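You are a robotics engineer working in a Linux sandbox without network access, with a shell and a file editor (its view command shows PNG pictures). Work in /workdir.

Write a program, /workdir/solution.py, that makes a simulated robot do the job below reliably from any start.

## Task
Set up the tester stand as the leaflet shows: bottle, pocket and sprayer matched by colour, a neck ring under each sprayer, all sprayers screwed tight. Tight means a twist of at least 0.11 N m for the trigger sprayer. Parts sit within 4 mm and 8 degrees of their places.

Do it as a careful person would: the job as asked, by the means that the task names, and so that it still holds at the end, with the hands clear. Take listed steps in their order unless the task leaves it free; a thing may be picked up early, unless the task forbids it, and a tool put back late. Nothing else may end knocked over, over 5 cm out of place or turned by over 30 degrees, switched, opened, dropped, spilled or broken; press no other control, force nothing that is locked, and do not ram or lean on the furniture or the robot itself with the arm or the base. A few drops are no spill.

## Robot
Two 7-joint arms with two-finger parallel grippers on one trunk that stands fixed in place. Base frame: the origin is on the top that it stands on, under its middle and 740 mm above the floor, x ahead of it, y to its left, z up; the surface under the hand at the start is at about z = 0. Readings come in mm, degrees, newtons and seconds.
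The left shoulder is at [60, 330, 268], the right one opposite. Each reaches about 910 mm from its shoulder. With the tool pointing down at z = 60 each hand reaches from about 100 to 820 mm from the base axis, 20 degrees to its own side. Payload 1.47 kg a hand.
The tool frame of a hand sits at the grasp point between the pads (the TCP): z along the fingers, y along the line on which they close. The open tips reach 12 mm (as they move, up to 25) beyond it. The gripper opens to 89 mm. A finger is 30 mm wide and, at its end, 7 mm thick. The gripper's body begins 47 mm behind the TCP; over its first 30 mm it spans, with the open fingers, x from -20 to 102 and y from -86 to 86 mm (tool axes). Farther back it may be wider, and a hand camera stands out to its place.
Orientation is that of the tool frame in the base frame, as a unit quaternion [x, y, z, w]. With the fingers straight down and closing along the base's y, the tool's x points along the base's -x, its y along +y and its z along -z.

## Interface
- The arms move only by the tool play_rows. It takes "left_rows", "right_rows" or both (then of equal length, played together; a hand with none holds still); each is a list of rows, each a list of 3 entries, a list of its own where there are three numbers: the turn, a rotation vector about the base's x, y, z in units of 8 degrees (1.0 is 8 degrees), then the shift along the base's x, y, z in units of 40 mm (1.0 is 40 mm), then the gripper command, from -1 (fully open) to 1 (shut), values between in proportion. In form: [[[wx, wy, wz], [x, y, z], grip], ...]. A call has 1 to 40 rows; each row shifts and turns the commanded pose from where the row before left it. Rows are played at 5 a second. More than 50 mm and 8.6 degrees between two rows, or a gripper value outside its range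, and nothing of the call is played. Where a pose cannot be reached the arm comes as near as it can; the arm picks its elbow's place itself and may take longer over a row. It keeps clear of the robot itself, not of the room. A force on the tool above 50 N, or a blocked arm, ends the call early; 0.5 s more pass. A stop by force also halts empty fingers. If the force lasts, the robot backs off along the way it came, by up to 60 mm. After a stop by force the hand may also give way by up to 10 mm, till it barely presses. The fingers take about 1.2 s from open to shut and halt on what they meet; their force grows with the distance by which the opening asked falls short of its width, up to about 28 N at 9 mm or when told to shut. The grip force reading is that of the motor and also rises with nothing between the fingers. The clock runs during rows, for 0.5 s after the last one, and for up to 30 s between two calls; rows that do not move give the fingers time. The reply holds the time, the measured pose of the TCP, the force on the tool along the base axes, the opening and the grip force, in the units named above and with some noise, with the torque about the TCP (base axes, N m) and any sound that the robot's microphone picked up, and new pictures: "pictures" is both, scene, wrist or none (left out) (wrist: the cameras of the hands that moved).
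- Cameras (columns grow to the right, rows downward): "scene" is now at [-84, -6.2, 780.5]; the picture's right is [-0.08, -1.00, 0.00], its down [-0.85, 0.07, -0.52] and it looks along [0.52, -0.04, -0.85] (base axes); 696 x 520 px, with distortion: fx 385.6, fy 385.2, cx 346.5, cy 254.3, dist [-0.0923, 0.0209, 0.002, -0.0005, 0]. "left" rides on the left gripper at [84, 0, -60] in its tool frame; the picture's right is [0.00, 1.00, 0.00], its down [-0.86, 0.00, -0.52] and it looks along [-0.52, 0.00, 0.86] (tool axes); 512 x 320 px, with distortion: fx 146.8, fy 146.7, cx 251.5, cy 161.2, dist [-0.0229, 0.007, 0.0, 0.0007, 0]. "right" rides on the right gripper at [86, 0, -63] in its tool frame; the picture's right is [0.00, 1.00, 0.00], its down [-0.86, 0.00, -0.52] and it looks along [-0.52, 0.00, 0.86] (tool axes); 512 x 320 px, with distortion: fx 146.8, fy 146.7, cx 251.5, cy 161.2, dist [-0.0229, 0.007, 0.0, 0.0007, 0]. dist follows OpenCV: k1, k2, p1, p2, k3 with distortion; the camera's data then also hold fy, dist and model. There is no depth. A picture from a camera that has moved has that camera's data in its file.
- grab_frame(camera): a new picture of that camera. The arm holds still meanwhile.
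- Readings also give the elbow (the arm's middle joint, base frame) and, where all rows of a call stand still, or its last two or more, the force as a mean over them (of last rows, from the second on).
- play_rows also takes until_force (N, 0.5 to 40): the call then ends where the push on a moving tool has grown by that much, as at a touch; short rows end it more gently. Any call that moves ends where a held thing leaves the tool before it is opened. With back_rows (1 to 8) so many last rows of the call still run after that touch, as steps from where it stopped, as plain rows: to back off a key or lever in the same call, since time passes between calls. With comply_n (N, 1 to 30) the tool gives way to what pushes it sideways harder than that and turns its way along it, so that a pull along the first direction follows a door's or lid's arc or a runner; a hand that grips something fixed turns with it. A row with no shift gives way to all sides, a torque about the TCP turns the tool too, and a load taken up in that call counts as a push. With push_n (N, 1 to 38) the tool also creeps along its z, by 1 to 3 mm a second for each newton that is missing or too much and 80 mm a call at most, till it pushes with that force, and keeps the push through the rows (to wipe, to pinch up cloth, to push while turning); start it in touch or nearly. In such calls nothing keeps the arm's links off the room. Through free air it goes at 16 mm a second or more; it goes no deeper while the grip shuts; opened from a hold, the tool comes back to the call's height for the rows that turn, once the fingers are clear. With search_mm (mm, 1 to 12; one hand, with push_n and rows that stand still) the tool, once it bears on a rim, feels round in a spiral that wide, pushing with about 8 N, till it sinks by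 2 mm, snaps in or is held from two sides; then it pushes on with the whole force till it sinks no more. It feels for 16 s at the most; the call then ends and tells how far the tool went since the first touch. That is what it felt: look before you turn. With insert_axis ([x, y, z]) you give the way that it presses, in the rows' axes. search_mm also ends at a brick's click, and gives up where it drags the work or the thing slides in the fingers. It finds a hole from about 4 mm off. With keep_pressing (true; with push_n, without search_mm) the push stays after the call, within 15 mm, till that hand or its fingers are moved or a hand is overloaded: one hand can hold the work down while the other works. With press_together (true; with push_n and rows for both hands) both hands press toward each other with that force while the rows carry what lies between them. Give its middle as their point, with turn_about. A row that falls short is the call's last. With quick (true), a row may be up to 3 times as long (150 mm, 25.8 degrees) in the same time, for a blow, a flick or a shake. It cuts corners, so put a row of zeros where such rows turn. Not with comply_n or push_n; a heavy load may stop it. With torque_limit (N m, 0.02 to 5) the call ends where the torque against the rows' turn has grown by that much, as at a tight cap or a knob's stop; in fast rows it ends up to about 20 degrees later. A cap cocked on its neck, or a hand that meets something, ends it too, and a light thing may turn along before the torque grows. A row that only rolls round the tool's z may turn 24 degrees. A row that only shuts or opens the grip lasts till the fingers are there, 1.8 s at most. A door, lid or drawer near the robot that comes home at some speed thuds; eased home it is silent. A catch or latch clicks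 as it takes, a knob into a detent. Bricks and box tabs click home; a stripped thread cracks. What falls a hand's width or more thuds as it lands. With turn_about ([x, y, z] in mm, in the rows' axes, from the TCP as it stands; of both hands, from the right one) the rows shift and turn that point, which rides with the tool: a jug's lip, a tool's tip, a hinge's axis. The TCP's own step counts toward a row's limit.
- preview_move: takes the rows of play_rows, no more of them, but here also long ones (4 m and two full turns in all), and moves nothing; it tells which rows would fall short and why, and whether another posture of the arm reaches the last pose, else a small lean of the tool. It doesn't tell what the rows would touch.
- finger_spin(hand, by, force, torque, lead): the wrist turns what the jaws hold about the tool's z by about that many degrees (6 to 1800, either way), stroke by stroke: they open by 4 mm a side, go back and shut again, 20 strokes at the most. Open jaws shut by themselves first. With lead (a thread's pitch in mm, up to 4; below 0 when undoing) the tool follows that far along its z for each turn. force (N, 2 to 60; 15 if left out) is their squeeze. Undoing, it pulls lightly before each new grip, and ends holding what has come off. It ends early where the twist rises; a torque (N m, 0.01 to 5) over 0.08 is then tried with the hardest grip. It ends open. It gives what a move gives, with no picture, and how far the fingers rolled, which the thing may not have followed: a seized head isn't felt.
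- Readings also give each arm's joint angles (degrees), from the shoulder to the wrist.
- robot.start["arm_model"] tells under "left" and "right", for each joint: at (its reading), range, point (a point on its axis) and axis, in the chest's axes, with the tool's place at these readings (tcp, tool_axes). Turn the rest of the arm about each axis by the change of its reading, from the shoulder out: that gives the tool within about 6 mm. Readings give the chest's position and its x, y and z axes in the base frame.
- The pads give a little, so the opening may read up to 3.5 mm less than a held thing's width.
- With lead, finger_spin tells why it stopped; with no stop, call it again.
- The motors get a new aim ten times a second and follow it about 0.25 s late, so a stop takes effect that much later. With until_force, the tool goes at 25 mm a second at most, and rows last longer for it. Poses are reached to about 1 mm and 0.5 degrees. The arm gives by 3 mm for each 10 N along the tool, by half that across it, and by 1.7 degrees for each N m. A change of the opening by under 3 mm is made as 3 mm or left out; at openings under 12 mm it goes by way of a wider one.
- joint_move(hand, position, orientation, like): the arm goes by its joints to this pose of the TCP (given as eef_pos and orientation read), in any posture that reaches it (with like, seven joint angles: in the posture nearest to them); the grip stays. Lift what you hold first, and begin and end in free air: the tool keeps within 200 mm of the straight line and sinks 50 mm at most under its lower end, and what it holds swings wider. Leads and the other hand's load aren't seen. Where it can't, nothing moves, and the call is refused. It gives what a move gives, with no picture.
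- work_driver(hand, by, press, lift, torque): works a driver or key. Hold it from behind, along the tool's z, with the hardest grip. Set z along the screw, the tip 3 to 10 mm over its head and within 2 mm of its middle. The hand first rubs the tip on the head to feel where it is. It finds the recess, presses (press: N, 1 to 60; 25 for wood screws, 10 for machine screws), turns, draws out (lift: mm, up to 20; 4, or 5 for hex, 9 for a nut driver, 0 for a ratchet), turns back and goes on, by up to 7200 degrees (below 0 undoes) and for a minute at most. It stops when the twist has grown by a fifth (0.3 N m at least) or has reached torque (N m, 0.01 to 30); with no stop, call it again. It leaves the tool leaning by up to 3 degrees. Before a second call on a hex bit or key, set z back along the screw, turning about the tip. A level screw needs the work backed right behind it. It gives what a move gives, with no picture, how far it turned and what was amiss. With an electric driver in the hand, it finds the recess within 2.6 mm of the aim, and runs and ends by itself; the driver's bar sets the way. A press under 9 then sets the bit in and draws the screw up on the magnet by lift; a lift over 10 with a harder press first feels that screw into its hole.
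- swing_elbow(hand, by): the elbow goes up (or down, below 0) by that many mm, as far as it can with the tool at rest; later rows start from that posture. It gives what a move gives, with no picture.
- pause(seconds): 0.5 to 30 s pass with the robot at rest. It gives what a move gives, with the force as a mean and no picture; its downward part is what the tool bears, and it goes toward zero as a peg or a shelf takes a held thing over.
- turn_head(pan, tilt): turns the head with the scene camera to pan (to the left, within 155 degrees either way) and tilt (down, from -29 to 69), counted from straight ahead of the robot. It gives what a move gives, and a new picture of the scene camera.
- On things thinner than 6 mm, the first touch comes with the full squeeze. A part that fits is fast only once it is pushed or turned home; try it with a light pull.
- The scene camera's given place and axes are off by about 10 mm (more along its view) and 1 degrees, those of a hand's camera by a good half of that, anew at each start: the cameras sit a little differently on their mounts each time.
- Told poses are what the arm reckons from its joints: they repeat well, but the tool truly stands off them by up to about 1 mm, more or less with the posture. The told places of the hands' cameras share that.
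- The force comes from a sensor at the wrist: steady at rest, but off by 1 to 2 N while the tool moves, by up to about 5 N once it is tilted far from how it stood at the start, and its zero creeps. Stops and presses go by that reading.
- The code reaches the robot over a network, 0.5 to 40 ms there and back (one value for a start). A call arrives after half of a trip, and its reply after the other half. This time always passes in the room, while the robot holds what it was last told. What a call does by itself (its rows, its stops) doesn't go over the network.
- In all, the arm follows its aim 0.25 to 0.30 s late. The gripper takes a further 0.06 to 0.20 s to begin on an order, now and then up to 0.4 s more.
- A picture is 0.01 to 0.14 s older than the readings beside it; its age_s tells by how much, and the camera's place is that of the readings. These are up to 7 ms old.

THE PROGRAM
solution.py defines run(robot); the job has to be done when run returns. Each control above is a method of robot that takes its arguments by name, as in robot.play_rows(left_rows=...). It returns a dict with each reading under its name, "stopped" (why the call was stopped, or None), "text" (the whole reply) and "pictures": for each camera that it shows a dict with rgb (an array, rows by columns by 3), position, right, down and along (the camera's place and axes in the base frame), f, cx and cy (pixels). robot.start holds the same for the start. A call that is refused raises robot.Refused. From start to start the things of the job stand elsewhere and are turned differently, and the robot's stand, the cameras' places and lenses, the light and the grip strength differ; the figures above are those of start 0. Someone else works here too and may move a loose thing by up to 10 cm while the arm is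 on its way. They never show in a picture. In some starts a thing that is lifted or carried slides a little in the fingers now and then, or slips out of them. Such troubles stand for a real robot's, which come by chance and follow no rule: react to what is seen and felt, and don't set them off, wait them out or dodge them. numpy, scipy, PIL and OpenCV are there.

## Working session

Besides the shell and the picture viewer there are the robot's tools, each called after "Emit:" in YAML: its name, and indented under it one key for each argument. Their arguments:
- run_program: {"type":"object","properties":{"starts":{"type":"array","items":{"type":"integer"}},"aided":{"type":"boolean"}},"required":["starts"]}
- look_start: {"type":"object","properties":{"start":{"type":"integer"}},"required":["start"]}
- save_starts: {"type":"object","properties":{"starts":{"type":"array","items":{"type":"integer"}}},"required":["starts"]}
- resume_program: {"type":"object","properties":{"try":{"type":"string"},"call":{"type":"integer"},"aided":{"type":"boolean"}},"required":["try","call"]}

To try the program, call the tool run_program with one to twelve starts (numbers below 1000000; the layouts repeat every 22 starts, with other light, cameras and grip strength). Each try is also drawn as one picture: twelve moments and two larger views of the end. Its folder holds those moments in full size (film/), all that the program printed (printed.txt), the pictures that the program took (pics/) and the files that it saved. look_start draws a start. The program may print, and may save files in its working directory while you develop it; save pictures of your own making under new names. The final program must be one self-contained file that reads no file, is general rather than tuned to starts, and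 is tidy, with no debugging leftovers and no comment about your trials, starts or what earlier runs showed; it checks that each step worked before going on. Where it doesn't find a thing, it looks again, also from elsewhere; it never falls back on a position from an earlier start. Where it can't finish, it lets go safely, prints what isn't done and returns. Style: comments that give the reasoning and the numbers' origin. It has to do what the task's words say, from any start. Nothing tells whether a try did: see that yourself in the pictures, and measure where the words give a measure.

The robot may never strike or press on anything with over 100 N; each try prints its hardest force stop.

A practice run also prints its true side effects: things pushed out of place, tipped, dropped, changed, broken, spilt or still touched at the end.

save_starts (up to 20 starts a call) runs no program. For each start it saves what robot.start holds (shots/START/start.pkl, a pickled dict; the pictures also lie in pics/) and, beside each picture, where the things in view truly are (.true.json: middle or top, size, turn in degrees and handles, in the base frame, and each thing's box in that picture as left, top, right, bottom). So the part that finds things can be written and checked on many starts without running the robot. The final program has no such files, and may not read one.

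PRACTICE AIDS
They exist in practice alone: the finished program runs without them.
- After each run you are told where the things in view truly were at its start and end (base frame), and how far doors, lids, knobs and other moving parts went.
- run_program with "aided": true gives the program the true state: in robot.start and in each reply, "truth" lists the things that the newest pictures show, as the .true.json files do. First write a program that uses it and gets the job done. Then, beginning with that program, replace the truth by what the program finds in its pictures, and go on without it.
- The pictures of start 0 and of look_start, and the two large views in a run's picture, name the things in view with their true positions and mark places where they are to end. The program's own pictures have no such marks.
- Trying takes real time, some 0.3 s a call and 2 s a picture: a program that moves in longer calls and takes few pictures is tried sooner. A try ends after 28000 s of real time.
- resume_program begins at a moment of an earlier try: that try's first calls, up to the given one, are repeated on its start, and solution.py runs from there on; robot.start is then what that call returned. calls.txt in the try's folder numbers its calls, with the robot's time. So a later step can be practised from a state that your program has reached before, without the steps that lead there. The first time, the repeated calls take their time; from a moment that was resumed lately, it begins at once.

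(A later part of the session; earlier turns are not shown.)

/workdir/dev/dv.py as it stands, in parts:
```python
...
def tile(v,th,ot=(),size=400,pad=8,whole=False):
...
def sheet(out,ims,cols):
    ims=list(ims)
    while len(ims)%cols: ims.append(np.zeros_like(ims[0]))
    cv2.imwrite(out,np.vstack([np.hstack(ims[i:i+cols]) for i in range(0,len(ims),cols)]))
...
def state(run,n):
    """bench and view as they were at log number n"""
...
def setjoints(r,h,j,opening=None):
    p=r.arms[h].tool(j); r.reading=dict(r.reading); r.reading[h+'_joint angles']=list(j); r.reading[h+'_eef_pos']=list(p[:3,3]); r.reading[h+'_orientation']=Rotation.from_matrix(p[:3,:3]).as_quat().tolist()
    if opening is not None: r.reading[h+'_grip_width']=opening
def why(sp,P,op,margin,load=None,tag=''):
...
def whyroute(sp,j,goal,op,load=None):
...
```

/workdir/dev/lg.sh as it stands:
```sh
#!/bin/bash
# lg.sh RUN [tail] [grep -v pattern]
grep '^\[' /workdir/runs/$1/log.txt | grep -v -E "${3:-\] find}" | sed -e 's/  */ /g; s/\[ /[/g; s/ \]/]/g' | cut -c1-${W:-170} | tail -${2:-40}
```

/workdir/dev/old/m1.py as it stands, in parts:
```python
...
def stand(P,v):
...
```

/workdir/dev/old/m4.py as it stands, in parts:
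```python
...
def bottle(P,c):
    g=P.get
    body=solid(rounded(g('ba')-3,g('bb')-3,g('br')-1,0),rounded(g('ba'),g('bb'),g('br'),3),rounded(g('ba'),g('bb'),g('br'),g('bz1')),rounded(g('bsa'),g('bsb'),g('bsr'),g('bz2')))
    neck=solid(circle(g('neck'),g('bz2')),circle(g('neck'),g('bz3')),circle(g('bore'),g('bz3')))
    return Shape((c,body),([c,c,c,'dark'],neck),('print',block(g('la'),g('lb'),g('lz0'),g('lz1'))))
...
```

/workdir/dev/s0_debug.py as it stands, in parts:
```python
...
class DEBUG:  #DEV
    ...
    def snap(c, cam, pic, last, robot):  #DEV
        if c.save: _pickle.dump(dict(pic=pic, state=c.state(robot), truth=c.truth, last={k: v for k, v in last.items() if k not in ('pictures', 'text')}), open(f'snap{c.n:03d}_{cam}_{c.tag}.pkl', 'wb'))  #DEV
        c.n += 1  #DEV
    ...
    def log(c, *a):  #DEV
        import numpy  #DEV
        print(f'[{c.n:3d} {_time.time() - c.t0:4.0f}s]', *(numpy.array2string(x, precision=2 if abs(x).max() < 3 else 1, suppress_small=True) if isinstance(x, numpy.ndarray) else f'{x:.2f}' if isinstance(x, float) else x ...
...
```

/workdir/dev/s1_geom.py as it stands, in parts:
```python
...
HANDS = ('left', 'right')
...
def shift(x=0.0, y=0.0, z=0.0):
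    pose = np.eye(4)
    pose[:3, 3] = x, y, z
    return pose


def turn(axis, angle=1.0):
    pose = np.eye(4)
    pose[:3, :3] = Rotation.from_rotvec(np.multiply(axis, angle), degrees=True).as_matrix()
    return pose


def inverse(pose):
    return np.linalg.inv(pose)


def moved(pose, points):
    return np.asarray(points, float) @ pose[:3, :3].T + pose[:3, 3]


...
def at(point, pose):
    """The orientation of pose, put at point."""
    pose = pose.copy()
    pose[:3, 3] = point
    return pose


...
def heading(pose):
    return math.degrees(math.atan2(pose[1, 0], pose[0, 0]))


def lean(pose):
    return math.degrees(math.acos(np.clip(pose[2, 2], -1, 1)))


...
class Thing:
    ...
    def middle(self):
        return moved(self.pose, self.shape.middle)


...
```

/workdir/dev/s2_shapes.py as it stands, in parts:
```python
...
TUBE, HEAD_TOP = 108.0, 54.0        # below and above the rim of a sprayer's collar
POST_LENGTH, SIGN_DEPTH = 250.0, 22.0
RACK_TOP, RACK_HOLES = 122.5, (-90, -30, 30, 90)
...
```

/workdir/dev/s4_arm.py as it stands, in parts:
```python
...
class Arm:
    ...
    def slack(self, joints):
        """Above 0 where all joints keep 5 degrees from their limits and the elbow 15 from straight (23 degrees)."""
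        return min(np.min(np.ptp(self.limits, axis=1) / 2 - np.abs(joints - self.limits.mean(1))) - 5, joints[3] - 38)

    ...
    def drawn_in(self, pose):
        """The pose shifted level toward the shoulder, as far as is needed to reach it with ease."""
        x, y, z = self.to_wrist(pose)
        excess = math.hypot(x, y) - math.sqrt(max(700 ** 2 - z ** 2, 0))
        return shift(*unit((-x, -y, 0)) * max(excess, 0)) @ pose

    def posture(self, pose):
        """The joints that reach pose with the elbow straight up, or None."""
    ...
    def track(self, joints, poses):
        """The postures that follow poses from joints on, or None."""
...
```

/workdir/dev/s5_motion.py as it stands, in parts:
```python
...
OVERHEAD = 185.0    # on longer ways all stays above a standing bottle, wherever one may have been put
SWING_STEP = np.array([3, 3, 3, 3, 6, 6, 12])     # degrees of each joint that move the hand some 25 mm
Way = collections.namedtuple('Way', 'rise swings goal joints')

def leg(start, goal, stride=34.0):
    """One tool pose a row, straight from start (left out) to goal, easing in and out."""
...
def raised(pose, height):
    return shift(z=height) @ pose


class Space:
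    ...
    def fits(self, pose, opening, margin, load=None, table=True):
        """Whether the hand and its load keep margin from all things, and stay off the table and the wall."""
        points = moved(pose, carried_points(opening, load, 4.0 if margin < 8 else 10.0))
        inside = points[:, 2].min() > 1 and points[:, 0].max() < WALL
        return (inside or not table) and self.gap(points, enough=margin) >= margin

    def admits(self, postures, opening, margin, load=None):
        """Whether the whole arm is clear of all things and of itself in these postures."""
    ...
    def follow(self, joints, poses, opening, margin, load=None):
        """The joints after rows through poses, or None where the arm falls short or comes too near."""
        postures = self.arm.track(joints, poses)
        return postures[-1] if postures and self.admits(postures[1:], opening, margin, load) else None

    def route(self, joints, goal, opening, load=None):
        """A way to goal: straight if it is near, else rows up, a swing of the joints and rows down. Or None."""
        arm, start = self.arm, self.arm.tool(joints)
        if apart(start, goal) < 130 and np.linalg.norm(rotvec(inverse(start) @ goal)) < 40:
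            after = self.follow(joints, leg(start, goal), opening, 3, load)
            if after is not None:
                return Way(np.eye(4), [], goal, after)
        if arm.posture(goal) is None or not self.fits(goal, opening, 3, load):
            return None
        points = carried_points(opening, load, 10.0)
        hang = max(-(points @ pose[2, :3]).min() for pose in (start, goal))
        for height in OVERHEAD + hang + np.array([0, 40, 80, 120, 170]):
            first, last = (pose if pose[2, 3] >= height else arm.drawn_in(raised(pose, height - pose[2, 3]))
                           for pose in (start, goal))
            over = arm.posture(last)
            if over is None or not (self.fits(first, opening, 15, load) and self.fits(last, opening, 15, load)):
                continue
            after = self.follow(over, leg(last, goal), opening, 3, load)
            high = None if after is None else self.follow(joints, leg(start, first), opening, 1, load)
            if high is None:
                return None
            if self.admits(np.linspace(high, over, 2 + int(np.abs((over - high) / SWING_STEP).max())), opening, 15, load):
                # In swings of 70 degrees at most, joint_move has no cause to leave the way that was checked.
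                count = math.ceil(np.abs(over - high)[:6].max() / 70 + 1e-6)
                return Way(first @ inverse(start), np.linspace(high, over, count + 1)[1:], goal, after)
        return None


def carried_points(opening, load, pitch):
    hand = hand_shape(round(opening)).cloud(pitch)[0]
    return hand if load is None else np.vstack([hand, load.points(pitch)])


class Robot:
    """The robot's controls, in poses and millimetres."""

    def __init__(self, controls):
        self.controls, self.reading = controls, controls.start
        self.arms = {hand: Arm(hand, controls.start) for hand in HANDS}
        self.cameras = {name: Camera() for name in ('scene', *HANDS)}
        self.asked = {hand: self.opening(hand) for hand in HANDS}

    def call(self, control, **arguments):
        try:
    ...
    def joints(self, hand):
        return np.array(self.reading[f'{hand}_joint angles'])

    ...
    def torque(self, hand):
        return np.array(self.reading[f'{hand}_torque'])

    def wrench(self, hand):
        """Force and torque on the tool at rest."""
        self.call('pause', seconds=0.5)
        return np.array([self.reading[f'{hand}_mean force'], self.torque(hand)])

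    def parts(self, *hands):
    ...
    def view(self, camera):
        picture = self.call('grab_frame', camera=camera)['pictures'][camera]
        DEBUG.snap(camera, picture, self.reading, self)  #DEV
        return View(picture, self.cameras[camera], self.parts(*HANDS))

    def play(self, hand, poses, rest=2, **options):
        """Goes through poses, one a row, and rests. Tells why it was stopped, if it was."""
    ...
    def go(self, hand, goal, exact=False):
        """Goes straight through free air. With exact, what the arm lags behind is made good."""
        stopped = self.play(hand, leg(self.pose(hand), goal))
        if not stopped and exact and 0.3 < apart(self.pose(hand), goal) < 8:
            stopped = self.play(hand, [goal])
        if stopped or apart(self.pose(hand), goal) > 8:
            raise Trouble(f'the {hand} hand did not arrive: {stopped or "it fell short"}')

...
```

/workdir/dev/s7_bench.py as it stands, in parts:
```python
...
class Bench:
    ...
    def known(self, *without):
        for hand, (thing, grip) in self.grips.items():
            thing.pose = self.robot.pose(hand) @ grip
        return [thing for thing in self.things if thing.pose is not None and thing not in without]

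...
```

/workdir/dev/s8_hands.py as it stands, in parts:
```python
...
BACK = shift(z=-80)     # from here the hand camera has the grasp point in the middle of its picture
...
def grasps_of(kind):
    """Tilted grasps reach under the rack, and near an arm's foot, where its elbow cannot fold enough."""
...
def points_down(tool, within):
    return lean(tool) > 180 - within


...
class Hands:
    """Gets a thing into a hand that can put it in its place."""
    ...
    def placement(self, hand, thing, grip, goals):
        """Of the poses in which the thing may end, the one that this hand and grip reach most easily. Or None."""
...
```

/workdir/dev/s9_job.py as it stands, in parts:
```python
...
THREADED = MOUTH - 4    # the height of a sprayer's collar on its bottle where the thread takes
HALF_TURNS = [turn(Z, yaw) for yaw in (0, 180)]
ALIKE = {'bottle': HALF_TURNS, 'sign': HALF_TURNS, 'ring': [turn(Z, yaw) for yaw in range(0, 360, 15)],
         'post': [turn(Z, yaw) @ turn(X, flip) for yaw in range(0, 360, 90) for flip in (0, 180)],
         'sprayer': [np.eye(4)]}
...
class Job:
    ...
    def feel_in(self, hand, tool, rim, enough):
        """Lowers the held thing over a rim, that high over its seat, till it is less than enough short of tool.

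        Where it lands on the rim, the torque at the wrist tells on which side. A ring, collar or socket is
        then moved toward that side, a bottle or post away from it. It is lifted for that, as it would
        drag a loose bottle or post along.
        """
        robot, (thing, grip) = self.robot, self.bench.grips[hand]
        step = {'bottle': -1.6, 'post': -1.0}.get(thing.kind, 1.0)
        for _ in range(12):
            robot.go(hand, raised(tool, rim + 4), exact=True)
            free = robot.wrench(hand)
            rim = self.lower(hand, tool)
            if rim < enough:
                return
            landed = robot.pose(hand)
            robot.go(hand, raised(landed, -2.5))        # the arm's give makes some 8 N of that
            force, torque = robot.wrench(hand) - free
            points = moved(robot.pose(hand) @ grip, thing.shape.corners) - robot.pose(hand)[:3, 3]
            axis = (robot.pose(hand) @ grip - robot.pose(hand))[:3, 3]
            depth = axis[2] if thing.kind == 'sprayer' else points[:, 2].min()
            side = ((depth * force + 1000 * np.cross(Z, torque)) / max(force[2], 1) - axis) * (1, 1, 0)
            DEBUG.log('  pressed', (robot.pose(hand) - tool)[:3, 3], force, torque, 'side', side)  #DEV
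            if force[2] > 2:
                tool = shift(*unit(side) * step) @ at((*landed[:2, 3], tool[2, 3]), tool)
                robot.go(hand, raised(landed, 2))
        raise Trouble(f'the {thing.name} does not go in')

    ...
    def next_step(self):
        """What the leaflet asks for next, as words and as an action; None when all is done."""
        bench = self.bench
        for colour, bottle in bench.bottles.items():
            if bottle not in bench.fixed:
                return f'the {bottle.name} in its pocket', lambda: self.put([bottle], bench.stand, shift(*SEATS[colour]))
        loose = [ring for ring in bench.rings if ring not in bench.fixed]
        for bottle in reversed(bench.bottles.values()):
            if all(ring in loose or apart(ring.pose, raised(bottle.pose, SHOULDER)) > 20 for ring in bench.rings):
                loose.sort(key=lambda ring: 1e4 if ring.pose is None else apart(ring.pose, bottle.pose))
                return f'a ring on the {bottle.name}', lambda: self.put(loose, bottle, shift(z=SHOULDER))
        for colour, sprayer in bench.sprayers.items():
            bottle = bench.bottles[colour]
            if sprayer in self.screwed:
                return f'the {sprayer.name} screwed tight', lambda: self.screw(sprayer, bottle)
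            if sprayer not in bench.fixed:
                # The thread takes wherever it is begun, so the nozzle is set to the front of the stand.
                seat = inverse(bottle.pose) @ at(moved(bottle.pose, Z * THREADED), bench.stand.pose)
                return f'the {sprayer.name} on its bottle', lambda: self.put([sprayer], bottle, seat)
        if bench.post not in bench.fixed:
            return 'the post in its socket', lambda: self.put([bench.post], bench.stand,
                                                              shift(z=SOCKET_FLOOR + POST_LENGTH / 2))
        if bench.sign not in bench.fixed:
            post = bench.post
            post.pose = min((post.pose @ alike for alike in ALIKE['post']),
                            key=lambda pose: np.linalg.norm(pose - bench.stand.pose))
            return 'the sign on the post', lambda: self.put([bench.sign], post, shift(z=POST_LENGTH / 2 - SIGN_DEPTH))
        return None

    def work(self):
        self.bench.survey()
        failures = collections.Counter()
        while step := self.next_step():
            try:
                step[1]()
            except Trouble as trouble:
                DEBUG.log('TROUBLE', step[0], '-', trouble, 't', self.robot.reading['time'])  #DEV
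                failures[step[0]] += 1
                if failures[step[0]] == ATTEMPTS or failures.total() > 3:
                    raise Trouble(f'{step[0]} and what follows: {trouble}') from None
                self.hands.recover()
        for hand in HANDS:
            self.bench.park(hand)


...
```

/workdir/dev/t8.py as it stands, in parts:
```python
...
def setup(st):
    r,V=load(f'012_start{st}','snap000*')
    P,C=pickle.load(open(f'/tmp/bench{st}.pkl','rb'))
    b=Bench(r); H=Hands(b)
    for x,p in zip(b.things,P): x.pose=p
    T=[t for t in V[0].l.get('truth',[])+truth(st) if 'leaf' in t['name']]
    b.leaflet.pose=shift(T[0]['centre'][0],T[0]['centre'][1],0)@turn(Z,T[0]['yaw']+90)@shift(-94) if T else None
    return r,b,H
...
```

```bash
cd /workdir/dev; export OMP_NUM_THREADS=1; python - <<'E'
s=open('s5_motion.py').read()
a=s.index("        points = carried_points(opening, load, 10.0)\n        hang"); b=s.index("def carried_points")
s=s[:a]+'''        points = carried_points(opening, load, 10.0)
        hang = max(-(points @ pose[2, :3]).min() for pose in (start, goal))
        ends = []
        for height in OVERHEAD + hang + np.array([0, 30, 60, 90, 125, 170]):
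            first, last = (pose if pose[2, 3] >= height else arm.drawn_in(raised(pose, height - pose[2, 3]))
                           for pose in (start, goal))
            over = arm.posture(last)
            if over is None or not (self.fits(first, opening, 15, load) and self.fits(last, opening, 15, load)):
                continue
            after = self.follow(over, leg(last, goal), opening, 3, load)
            high = None if after is None else self.follow(joints, leg(start, first), opening, 1, load)
            if high is None:
                break
            if swings := self.swing([high, over], opening, load):
                return Way(first @ inverse(start), swings, goal, after)
            ends.append((first, high, over, after))
        for bend, (first, high, over, after) in itertools.product(BENDS, ends[::2]):
            if swings := self.swing([high, high + bend, over + bend, over], opening, load):
                return Way(first @ inverse(start), swings, goal, after)
        return None

    def swing(self, corners, opening, load):
        """Postures for joint_move that lead through corners, or None."""
        swings = []
        for one, two in itertools.pairwise(corners):
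            between = np.linspace(one, two, 2 + int(np.abs((two - one) / SWING_STEP).max()))
            if self.arm.slack(two) < 0 or not self.admits(between, opening, 15, load):
                return None
            # In swings of 70 degrees at most, joint_move has no cause to leave the way that was checked.
            swings += list(np.linspace(one, two, 2 + int(np.abs(two - one)[:6].max() / 70))[1:])
        return swings


'''+s[b:]
s=s.replace("Way = collections","# Detours: the shoulder leans back and the elbow folds, which draws the hand in; the wrist keeps its tilt.\nBENDS = [np.array([0, -back, 0, fold, 0, back - fold, 0]) for back, fold in ((8, 0), (15, 10), (25, 28), (38, 45))]\nWay = collections")
s=s.replace('''        self.call('pause', seconds=0.5)
        return np.array([self.reading[f'{hand}_mean force'], self.torque(hand)])
''','''        readings = [self.call('pause', seconds=0.5) for _ in range(4)]
        DEBUG.log('    w', *(np.r_[np.subtract(r[f'{hand}_ft_force'], r[f'{hand}_mean force'])[:2], r[f'{hand}_torque']] for r in readings))  #DEV
        return np.mean([[reading[f'{hand}_mean force'], reading[f'{hand}_torque']] for reading in readings], 0)
''')
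s=s.replace("        DEBUG.snap(camera, picture, self.reading, self)  #DEV","        DEBUG.snap(camera, picture, self.reading, self); DEBUG.last = camera, picture  #DEV")
open('s5_motion.py','w').write(s)
s=open('s9_job.py').read()
s=s.replace("robot.go(hand, raised(landed, -2.5))        # the arm's give makes some 8 N of that","robot.play(hand, leg(landed, raised(landed, -5.5)), rest=0)     # the arm's give makes some 10 N of that")
s=s.replace("at(moved(bottle.pose, Z * THREADED), bench.stand.pose)","at(moved(bottle.pose, Z * THREADED), bench.stand.pose) @ turn(Z, -AHEAD)")
s=s.replace("HALF_TURNS = ","AHEAD = 5.0             # tight comes this many degrees before the three turns are full\nHALF_TURNS = ")
s=s.replace("                failures[step[0]] += 1","                DEBUG.tag = 'trouble'; self.robot.view('scene')  #DEV\n                failures[step[0]] += 1")
open('s9_job.py','w').write(s)
E
python - <<'E'
from dv import *
r,b,v=state('015_start0',56); H=Hands(b); b.known(); th=b.post; h='left'; arm=r.arms[h]
take=r.pose(h)@inverse(BACK); setjoints(r,h,arm.track(r.joints(h),leg(r.pose(h),take))[-1],16); setjoints(r,'right',r.arms['right'].parked)
b.grips={h:(th,inverse(take)@th.pose)}
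goal=H.placement(h,*b.grips[h],[b.stand.pose@shift(z=133)@a for a in ALIKE['post']])
t=time.time(); print(b.route(h,raised(goal,48.6)@inverse(b.grips[h][1])),time.time()-t); print(arm.limits.T)
E
python build.py resume 015_start0 54
```

```text
Way(rise=array([[  1. ,  -0. ,  -0. ,   0. ],
       [ -0. ,   1. ,  -0. ,   0. ],
       [  0. ,  -0. ,   1. , 210.9],
       [  0. ,   0. ,   0. ,   1. ]]), swings=[array([ 56.6,  -8.9,   0.3,  86. ,  -0.1,  81. , -20.8]), array([ 48.1,  21.5,   0. ,  43.7,  -0.2, 115.1, -42.2])], goal=array([[ -0. ,  -1. ,  -0. , 400.6],
       [ -1. ,   0. ,   0. , -48.8],
       [ -0. ,   0. ,  -1. , 299.3],
       [  0. ,   0. ,   0. ,   1. ]]), joints=array([ 48.1,   6.2,   0. ,  97.7,  -0.2,  76.5, -42. ])) 0.2949965000152588
[[-175. -116. -175.   -3. -175.  -95. -175.]
 [ 175.  118.  175.  181.  175.  178.  175.]]
resume at call ['565']
1771 lines
```

Emit:
resume_program:
  try: "015_start0"
  call: 565
  aided: true

```text
start 0: the program ran to its end; ended at 1207 s after 63 calls; force stops 0; side effects: none; picture: runs/016_start0/film.png
truly, at the start (base frame, mm): spray bottle middle [362.0, 150.0, 80.0], turned 9.0 degrees; neck ring middle [199.0, -247.0, 9.0], turned -180.0 degrees; spray bottle middle [381.0, 350.0, 80.0], turned -119.0 degrees; neck ring middle [317.0, -308.0, 9.0], turned -59.0 degrees; spray bottle middle [448.0, 240.0, 80.0], turned -176.0 degrees; neck ring middle [277.0, -377.0, 9.0], turned -93.0 degrees; spray bottle middle [228.0, 248.0, 80.0], turned -109.0 degrees; neck ring middle [337.0, -449.0, 9.0], turned 16.0 degrees; square post middle [258.0, -16.0, 8.0], turned -104.0 degrees; tester sign middle [505.0, 360.0, 45.0], turned -123.0 degrees; trigger sprayer middle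 [531.0, -331.0, 18.0], turned -164.0 degrees; trigger sprayer middle [412.0, -192.0, 17.0], turned 88.0 degrees; trigger sprayer middle [422.0, -440.0, 96.0], turned -90.0 degrees; trigger sprayer middle [422.0, -320.0, 96.0], turned -90.0 degrees
truly, at the end (base frame, mm): spray bottle middle [458.0, 8.0, 118.0], turned 87.0 degrees; neck ring middle [457.0, -107.0, 173.0], turned -177.0 degrees; spray bottle middle [458.0, -108.0, 118.0], turned -93.0 degrees; neck ring middle [458.0, 7.0, 173.0], turned -98.0 degrees; spray bottle middle [342.0, 8.0, 88.0], turned 87.0 degrees; neck ring middle [342.0, 8.0, 143.0], turned -7.0 degrees; spray bottle middle [342.0, -107.0, 88.0], turned -91.0 degrees; neck ring middle [342.0, -107.0, 143.0], turned -177.0 degrees; square post middle [400.0, -50.0, 133.0], turned 90.0 degrees; tester sign middle [400.0, -51.0, 283.0], turned 90.0 degrees; trigger sprayer middle [450.0, 8.0, 158.0], turned -88.0 degrees; trigger sprayer middle [450.0, -109.0, 158.0], turned -86.0 degrees; trigger sprayer middle [334.0, 8.0, 128.0], turned -87.0 degrees; trigger sprayer middle [334.0, -108.0, 128.0], turned -83.0 degrees
```

```bash
cd /workdir/dev; W=260 ./lg.sh 016_start0 70
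```

```text
[54 755s] pick post right [256. -50.1 28.] tilt 0 38 0.88
[55 767s] see post [-0.7 0.78 -0.] 0.69 off [0.8 1.5 -0.]
[55 773s] gripped post 16.00 [0.2 0.2 1.4] [0.36 -0.36 0.01]
[55 775s] way out [(0, [0.0, 0.0]), (20, [-40.0, 0.0]), (20, [-35.0, -20.0])]
[55 781s] hand over post [285.6 -165. 182.9] [2.4 -25.3 1.3 155.4 43.5 75.3 -132.8]
[56 797s] held post [-0.39 0.13 -0.76] [-0.01 0.23 0.18] 0.70 1 off [-0.3 1.6 0.8] off [0.1 0.9 1.1]
[56 805s] gripped post 16.00 [-0.9 0.5 2.2] [-0.26 -0.68 0.36]
[57 824s] held post [-0.26 -0.14 0.3] [0.04 -0.18 -0.03] 0.67 1 off [0.1 0.2 1.2] off [0.2 0.5 0.9]
[57 824s] line up stand [0.04 -0.13 -0.01] 0.76 miss 1.04 
[57 830s] w [-0.1 0.07 -0.03 -0.02 0.03] [-0.03 0. -0.01 0. 0.02] [0.16 -0.11 0. 0.03 0.02] [-0.03 -0.02 -0.02 0.01 0.03]
[57 833s] lowered [0.22 -0.24 1.06] [0.2 -0.1 0.9]
[58 836s] placed post [-0.3 -0.01 -0.] [0.04 0.12 -0.06] 0.73 off [0.5 0.4 -0.] t 1170.70
[58 837s] pick sign left [506. 360.8 81.6] tilt 0 26.60 0.00
[59 840s] see sign [-0.32 -0.14 -0.] 0.91 
[59 845s] gripped sign 4.80 [0. 0.1 0.5] [-0.38 -0.37 -0.1]
[60 854s] held sign [-0.35 -0.21 -0.23] [-0.01 -0.25 -0.] 0.78 1 
[60 854s] line up post [-0.02 -0.01 -0.] 0.32 miss 1.33 
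[60 860s] w [-0.1 -0.01 0.01 -0.01 0.04] [-0.02 0.17 -0.03 0.01 0.03] [0.06 0.05 -0.01 0.01 0.03] [0.28 -0.06 0. 0.06 0.03]
[60 863s] lowered [0.81 -0.47 2.13] [0.4 0. 1.2]
[61 865s] placed sign [0.41 -0.04 0.01] [0.04 -0.02 0.01] 0.92 off [1.2 1.3 -2.5] t 1203.10
```

View /workdir/runs/016_start0/film.png

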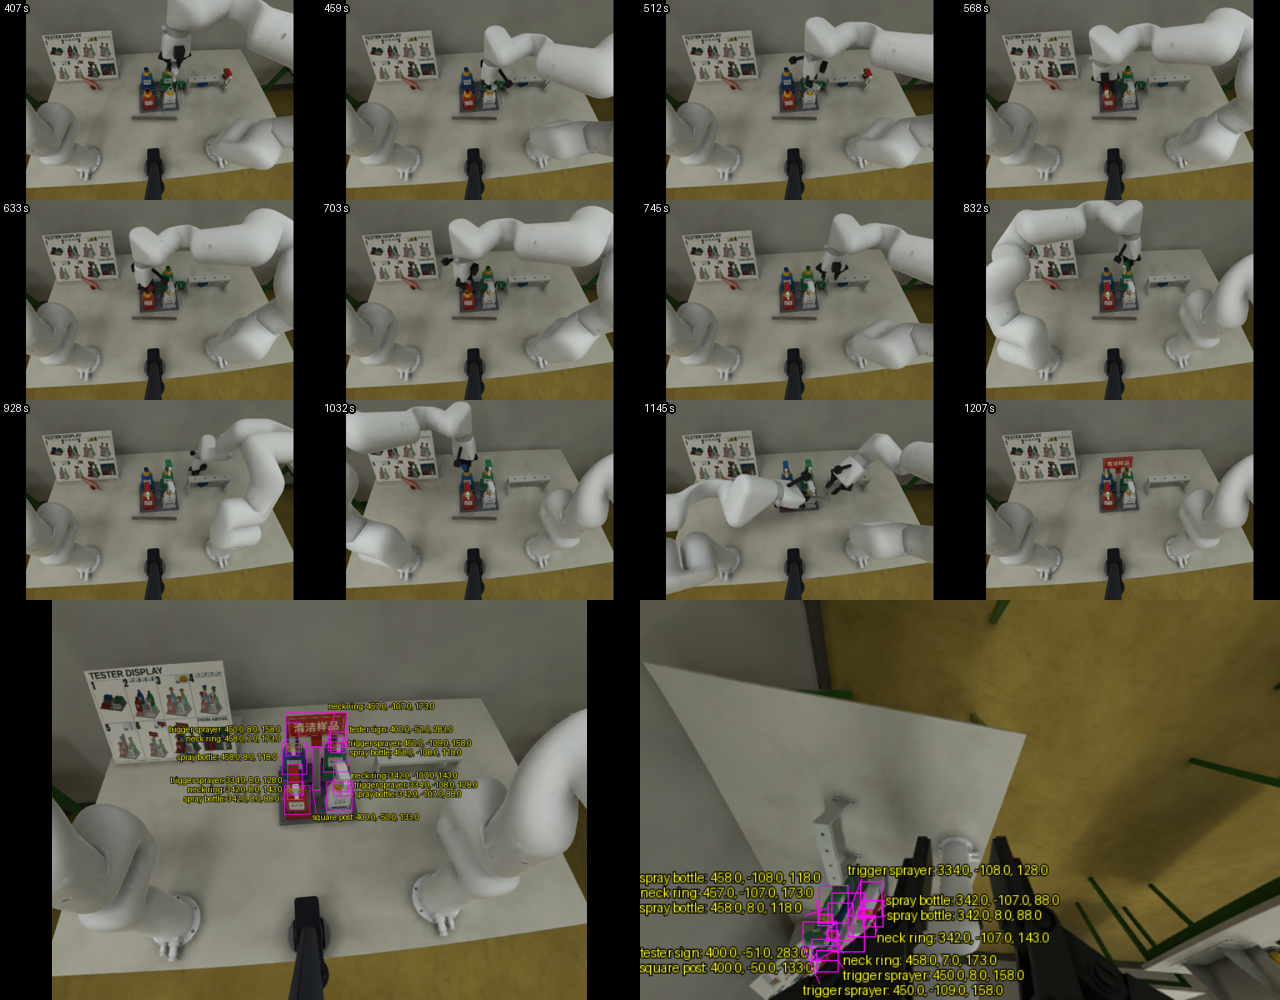

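```bash
cd /workdir/dev; export OMP_NUM_THREADS=1; cat > /tmp/o.py <<'E'
from dv import *
ims=[]
for run,n in [('016_start0',57),('016_start0',60),('016_start0',61)]:
    r,b,v=state(run,n); h=v.cam; b.known(); th=[b.post]+[b.sign]*(n>58)
    ims.append(tile(v,th,b.known(*th),size=500))
sheet('/tmp/a.png',ims,3)
E
python - < /tmp/o.py; ls ../runs/016_start0/film
```

```text
00_407s.png
01_459s.png
02_512s.png
03_568s.png
04_633s.png
05_703s.png
06_745s.png
07_832s.png
08_928s.png
09_1032s.png
10_1145s.png
11_1207s.png
```

```bash
cd /workdir/dev; export OMP_NUM_THREADS=1; sed -i 's/POST_LENGTH, SIGN_DEPTH = 250.0, 22.0/POST_LENGTH, SIGN_DEPTH = 250.0, 20.0/' s2_shapes.py; cat > /tmp/o.py <<'E'
from t8 import *
def reasons(b,H,th):
    r=b.robot
    for h in HANDS:
        arm,space=r.arms[h],b.space(h,th); c=collections.Counter(); best=[]
        for g in grasps_of(th.kind):
            tool=th.pose@g.pose
            if not points_down(tool,68): continue
            if moved(tool, carried_points(g.width, None, 4.0))[:, 2].min() < 2.3: c['table']+=1; continue
            j=arm.posture(tool)
            if j is None: c['ik']+=1; continue
            P=moved(tool,carried_points(g.width+12,None,4.0)); d,i=space.tree.query(P)
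            if d.min()<3.5: c['gap']+=1; best.append((np.sum(d<3.5),round(180-lean(tool)),g.pose[:3,3].round(),space.tree.data[i[d.argmin()]].round(),moved(inverse(tool),P[d.argmin()]).round())); continue
            if not space.admits([j],g.width+12,3): c['arm']+=1; why(space,[j],g.width+12,3,tag='tilt %.0f'%(180-lean(tool))); continue
            if arm.posture(tool@BACK) is None: c['ikback']+=1; continue
            c['route']+=1; whyroute(b.space(h),r.joints(h),tool@BACK,g.width+12)
        print(th.name,th.middle(),heading(th.pose),h,dict(c)); [print('    ',x) for x in sorted(best,key=lambda x:x[0])[:3]]
for st,name in((2,'green sprayer'),(11,'sign'),(15,'sign')):
    r,b,H=setup(st); th=[t for t in b.things if t.name==name][0]
    for x in b.things[3:]:
        if x.kind in('ring','bottle') or (name=='sign' and x is not th): x.pose=shift(900,0,0)
    print(st,b.stand.pose[:3,3],th.pose[:3,:3].T); reasons(b,H,th)
E
python - < /tmp/o.py 2>&1 | cut -c1-200
```

```text
2 [399.6  50.4   0. ] [[ 0.2  1.   0. ]
 [ 0.   0.  -1. ]
 [-1.   0.2 -0. ]]
green sprayer [ 410.4 -121.8   17.8] 76.72603680266546 left {'gap': 222, 'table': 96, 'ik': 102}
     (np.int64(4), 18, array([ -8., -12.,  39.]), array([ 409., -129.,  122.]), array([ -34.,   -5., -113.]))
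     (np.int64(5), 22, array([ -8., -12.,  43.]), array([345., -58.,   8.]), array([14., 46., 12.]))
     (np.int64(9), 19, array([ 22., -17.,  27.]), array([330., -65.,   8.]), array([-14.,  38.,  19.]))
green sprayer [ 410.4 -121.8   17.8] 76.72603680266546 right {'gap': 308, 'table': 96, 'ik': 16}
     (np.int64(4), 18, array([ -8., -12.,  39.]), array([ 409., -129.,  122.]), array([ -34.,   -5., -113.]))
     (np.int64(5), 22, array([ -8., -12.,  43.]), array([345., -58.,   8.]), array([14., 46., 12.]))
     (np.int64(9), 19, array([ 22., -17.,  27.]), array([330., -65.,   8.]), array([-14.,  38.,  19.]))
11 [ 299.1 -100.1   -0. ] [[-1.   0.3  0. ]
 [-0.3 -1.   0. ]
 [ 0.  -0.   1. ]]
   tilt 20 0/1 [ 90.1 -29.7   0.  168.4  -6.1  60.8 168.1] column 37 arm -12 (ball 26) hand 40.2 at [ 45.   35.  213.6] zmin 57 xmax 128
sign [ 79.9 159.1  44.5] 164.1500052789377 left {'ik': 10, 'gap': 3, 'arm': 1, 'table': 4}
     (np.int64(14), 20, array([ 0.,  4., 85.]), array([ 39.,  39., 118.]), array([104.,   7., -74.]))
     (np.int64(49), 40, array([ 0.,  8., 85.]), array([ 51.,  21., 130.]), array([  73.,  -10., -120.]))
     (np.int64(64), 55, array([ 0., 10., 83.]), array([51., 21., 95.]), array([  66.,  -10., -113.]))
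   tilt 0 0/1 [  87.7   15.7    0.   123.2   -0.    41.1 -166.5] column 189 arm -39 (ball 23) hand 18.9 at [ 27.3  47.2 130. ] zmin 57 xmax 134
   tilt 0 0/1 [ 87.7  15.7   0.  123.2  -0.   41.1  13.5] column 189 arm -39 (ball 23) hand 16.6 at [ 92.2 280.4 166.7] zmin 57 xmax 134
   tilt 20 0/1 [85.8 29.3  0.  99.6  4.2 70.8  9.6] column 229 arm -43 (ball 26) hand 5.3 at [ 97.7 292.4 130.9] zmin 57 xmax 144
   tilt 20 0/1 [ 86.7   8.2   0.  141.1 -21.5  11.9  32.9] column 151 arm -46 (ball 23) hand 37.8 at [ 74.8 270.5 184.6] zmin 57 xmax 128
sign [ 79.9 159.1  44.5] 164.1500052789377 right {'arm': 4, 'ik': 4, 'gap': 6, 'table': 4}
     (np.int64(5), 40, array([ 0.,  8., 85.]), array([ 33.,  35., 178.]), array([ -35.,  -12., -150.]))
     (np.int64(14), 20, array([ 0.,  4., 85.]), array([ 39.,  39., 118.]), array([104.,   7., -74.]))
     (np.int64(21), 40, array([ 0., -8., 85.]), array([109., 285., 176.]), array([  35.,   -6., -146.]))
15 [350.1 -99.1  -0. ] [[-0.7  0.7  0. ]
 [-0.7 -0.7 -0. ]
 [ 0.  -0.   1. ]]
   tilt 20 0/1 [ 90.6 -25.7   0.  166.3 -16.8  55.2 147.5] column 73 arm -26 (ball 26) hand 18.6 at [ 45.   35.  213.6] zmin 57 xmax 173
sign [107.3 124.2  44.5] 135.4128475483201 left {'ik': 8, 'gap': 5, 'arm': 1, 'table': 4}
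     (np.int64(10), 40, array([ 0.,  8., 85.]), array([ 10.,  35., 178.]), array([ -35.,   -8., -150.]))
     (np.int64(25), 55, array([ 0., 10., 83.]), array([  7.,  55., 118.]), array([ -34.,  -23., -110.]))
     (np.int64(38), 20, array([ 0.,  4., 85.]), array([ 17.,  41., 130.]), array([ 96.,   6., -82.]))
   tilt 0 0/1 [ 84.1  10.6   0.  130.6   0.   38.8  38.7] column 174 arm -35 (ball 23) hand 72.2 at [ 45.   35.  225.6] zmin 57 xmax 191
goal [149.1 166.6 146.8] [  71.4   42.3    0.    71.9   16.7  102.4 -155.8] True
 h 207 [  71.1   40.2    0.    65.6   17.3  110.5 -153.6] True True
   down 0/5 [  71.1   40.2    0.    65.6   17.3  110.5 -153.6] column 263 arm 10 (ball 15) hand 20.2 at [152.6 272.  262.7] zmin 179 xmax 253
   swing 51/52 [  71.1   40.2    0.    65.6   17.3  110.5 -153.6] column 263 arm 10 (ball 15) hand 20.2 at [152.6 272.  262.7] zmin 179 xmax 253
 h 247 [  70.9   40.2    0.    59.2   18.   116.6 -151.7] True True
   down 2/6 [  71.2   40.1   -0.3   64.6   17.5  111.5 -153.4] column 263 arm 10 (ball 15) hand 20.0 at [161.6 277.2 283.9] zmin 185 xmax 253
 h 287 [  70.6   41.9    0.    49.8   19.2  123.9 -149.2] True True
   down 0/8 [  70.6   41.9    0.    49.8   19.2  123.9 -149.2] column 268 arm 8 (ball 15) hand 21.1 at [146.6 268.  348.4] zmin 259 xmax 253
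   swing 51/52 [  70.6   41.9    0.    49.8   19.2  123.9 -149.2] column 268 arm 8 (ball 15) hand 21.1 at [146.6 268.  348.4] zmin 259 xmax 253
 h 327 None True True
 h 377 None True True
   tilt 55 0/1 [ 71.3  51.    0.   73.3  21.9 106.6  22.1] column 258 arm -6 (ball 15) hand 63.2 at [120.8 285.5 184.6] zmin 23 xmax 235
   tilt 20 0/1 [ 78.8  21.4   0.  112.4  12.1  63.6  26.3] column 209 arm 8 (ball 17) hand 67.7 at [134.7 261.7 252.1] zmin 57 xmax 209
   tilt 20 0/1 [  78.8   21.4    0.   112.4   12.1   63.6 -153.7] column 209 arm 8 (ball 17) hand 29.1 at [ 45.   35.  165.8] zmin 57 xmax 185
   tilt 20 0/1 [ 85.9   4.6   0.  142.6 -37.4  21.5  74.2] column 148 arm -42 (ball 24) hand 18.6 at [ 45.   35.  213.6] zmin 57 xmax 173
   tilt 55 0/1 [  71.3   51.     0.    73.3   21.9  106.6 -157.9] column 257 arm -6 (ball 15) hand 63.2 at [120.8 285.5 184.6] zmin 58 xmax 235
   tilt 40 0/1 [74.1 36.9  0.  91.3 18.  88.2 22.2] column 240 arm 10 (ball 17) hand 59.7 at [132.  271.9 233.6] zmin 52 xmax 217
sign [107.3 124.2  44.5] 135.4128475483201 right {'gap': 6, 'arm': 7, 'route': 1, 'table': 4}
     (np.int64(1), 0, array([ 0.,  0., 82.]), array([ 45.,  35., 142.]), array([104., -18., -59.]))
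     (np.int64(10), 40, array([ 0.,  8., 85.]), array([ 10.,  35., 178.]), array([ -35.,   -8., -150.]))
     (np.int64(25), 55, array([ 0., 10., 83.]), array([  7.,  55., 118.]), array([ -34.,  -23., -110.]))
```

```bash
cd /workdir/dev; ls -la; wc -l s*.py; cat build.py
```

```text
total 208
drwxr-xr-x 3 agent agent  4096 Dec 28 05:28 .
drwxr-xr-x 8 agent agent  4096 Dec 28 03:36 ..
-rw-r--r-- 1 agent agent  2148 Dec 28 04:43 b1.py
-rw-r--r-- 1 agent agent   535 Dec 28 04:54 b2.py
-rw-r--r-- 1 agent agent  1542 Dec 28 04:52 build.py
-rw-r--r-- 1 agent agent  5371 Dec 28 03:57 cal012.pkl
-rw-r--r-- 1 agent agent  4772 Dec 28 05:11 dv.py
-rw-r--r-- 1 agent agent   490 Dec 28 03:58 l1.py
-rwxr-xr-x 1 agent agent   194 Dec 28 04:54 lg.sh
drwxr-xr-x 2 agent agent  4096 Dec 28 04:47 old
-rw-r--r-- 1 agent agent  2718 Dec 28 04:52 s0_debug.py
-rw-r--r-- 1 agent agent  9180 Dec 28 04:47 s1_geom.py
-rw-r--r-- 1 agent agent  2964 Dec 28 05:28 s2_shapes.py
-rw-r--r-- 1 agent agent 13046 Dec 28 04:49 s3_view.py
-rw-r--r-- 1 agent agent  7327 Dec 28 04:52 s4_arm.py
-rw-r--r-- 1 agent agent 10699 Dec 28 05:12 s5_motion.py
-rw-r--r-- 1 agent agent  5750 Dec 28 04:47 s6_search.py
-rw-r--r-- 1 agent agent 13577 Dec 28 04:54 s7_bench.py
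-rw-r--r-- 1 agent agent 17967 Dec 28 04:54 s8_hands.py
-rw-r--r-- 1 agent agent 12555 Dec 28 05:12 s9_job.py
-rw-r--r-- 1 agent agent   968 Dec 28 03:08 show.py
-rw-r--r-- 1 agent agent   887 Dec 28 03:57 t3.py
-rw-r--r-- 1 agent agent  1510 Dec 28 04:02 t4.py
-rw-r--r-- 1 agent agent   805 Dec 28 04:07 t5.py
-rw-r--r-- 1 agent agent   598 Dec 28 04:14 t6.py
-rw-r--r-- 1 agent agent  1522 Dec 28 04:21 t7.py
-rw-r--r-- 1 agent agent  1726 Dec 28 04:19 t8.py
-rw-r--r-- 1 agent agent   551 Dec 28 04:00 v1.py
-rw-r--r-- 1 agent agent   432 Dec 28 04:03 v2.py
-rw-r--r-- 1 agent agent   852 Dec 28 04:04 v3.py
-rw-r--r-- 1 agent agent  1499 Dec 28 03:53 x1.py
   41 s0_debug.py
  234 s1_geom.py
   64 s2_shapes.py
  230 s3_view.py
  132 s4_arm.py
  203 s5_motion.py
  107 s6_search.py
  232 s7_bench.py
  304 s8_hands.py
  224 s9_job.py
   18 show.py
 1789 total
# usage: build.py [final | resume RUN N] -> ../solution.py   (N: log number, i.e. snap N-1)
import sys,re,os,glob,pickle,base64,numpy as np
os.chdir(os.path.dirname(os.path.abspath(__file__)))
a=sys.argv[1:]; final=a[:1]==['final']; out=[]
for m in sorted(f for f in os.listdir('.') if re.match(r's\d\w?_.*\.py',f)):
    L=[l for l in open(m).read().split('\n') if not (l.endswith('#DEV') and (final or re.match(r'from s\d',l)))]
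    t='\n'.join(L).strip('\n')
    if t: out.append(t)
text='\n\n\n'.join(out)+'\n'
if a[:1]==['resume']:
    run,n=a[1],int(a[2]); d=pickle.load(open(glob.glob(f'../runs/{run}/snap{n-1:03d}*')[0],'rb')); s=d['state']; s['n']=n
    if 'start' not in s:
        st=pickle.load(open(f"../shots/{int(run.split('start')[1])%22}/start.pkl",'rb')); s['start']={k:st[k] for k in('arm_model','chest position')}
        s['asked']={h:d['last'][h+'_grip_width']-12*(h in s['grips']) for h in('left','right')}; s['rest']=np.eye(4); s['grasp']=(np.eye(4),d['last']['right_grip_width'],0,True)
    def plain(x): return x.tolist() if isinstance(x,(np.ndarray,np.generic)) else {k:plain(v) for k,v in x.items()} if isinstance(x,dict) else [plain(v) for v in x] if isinstance(x,(list,tuple)) else x
    text+=f"\nDEBUG.saved = {base64.b64encode(pickle.dumps(plain(s)))!r}\n"
    calls=[l.split() for l in open(f'../runs/{run}/calls.txt')]
    print('resume at call',[c[0] for c in calls if c[-1]=='grab_frame' and abs(float(c[1])-d['last']['time'])<0.11])
open('../solution.py','w').write(text); print(text.count('\n'),'lines')
```

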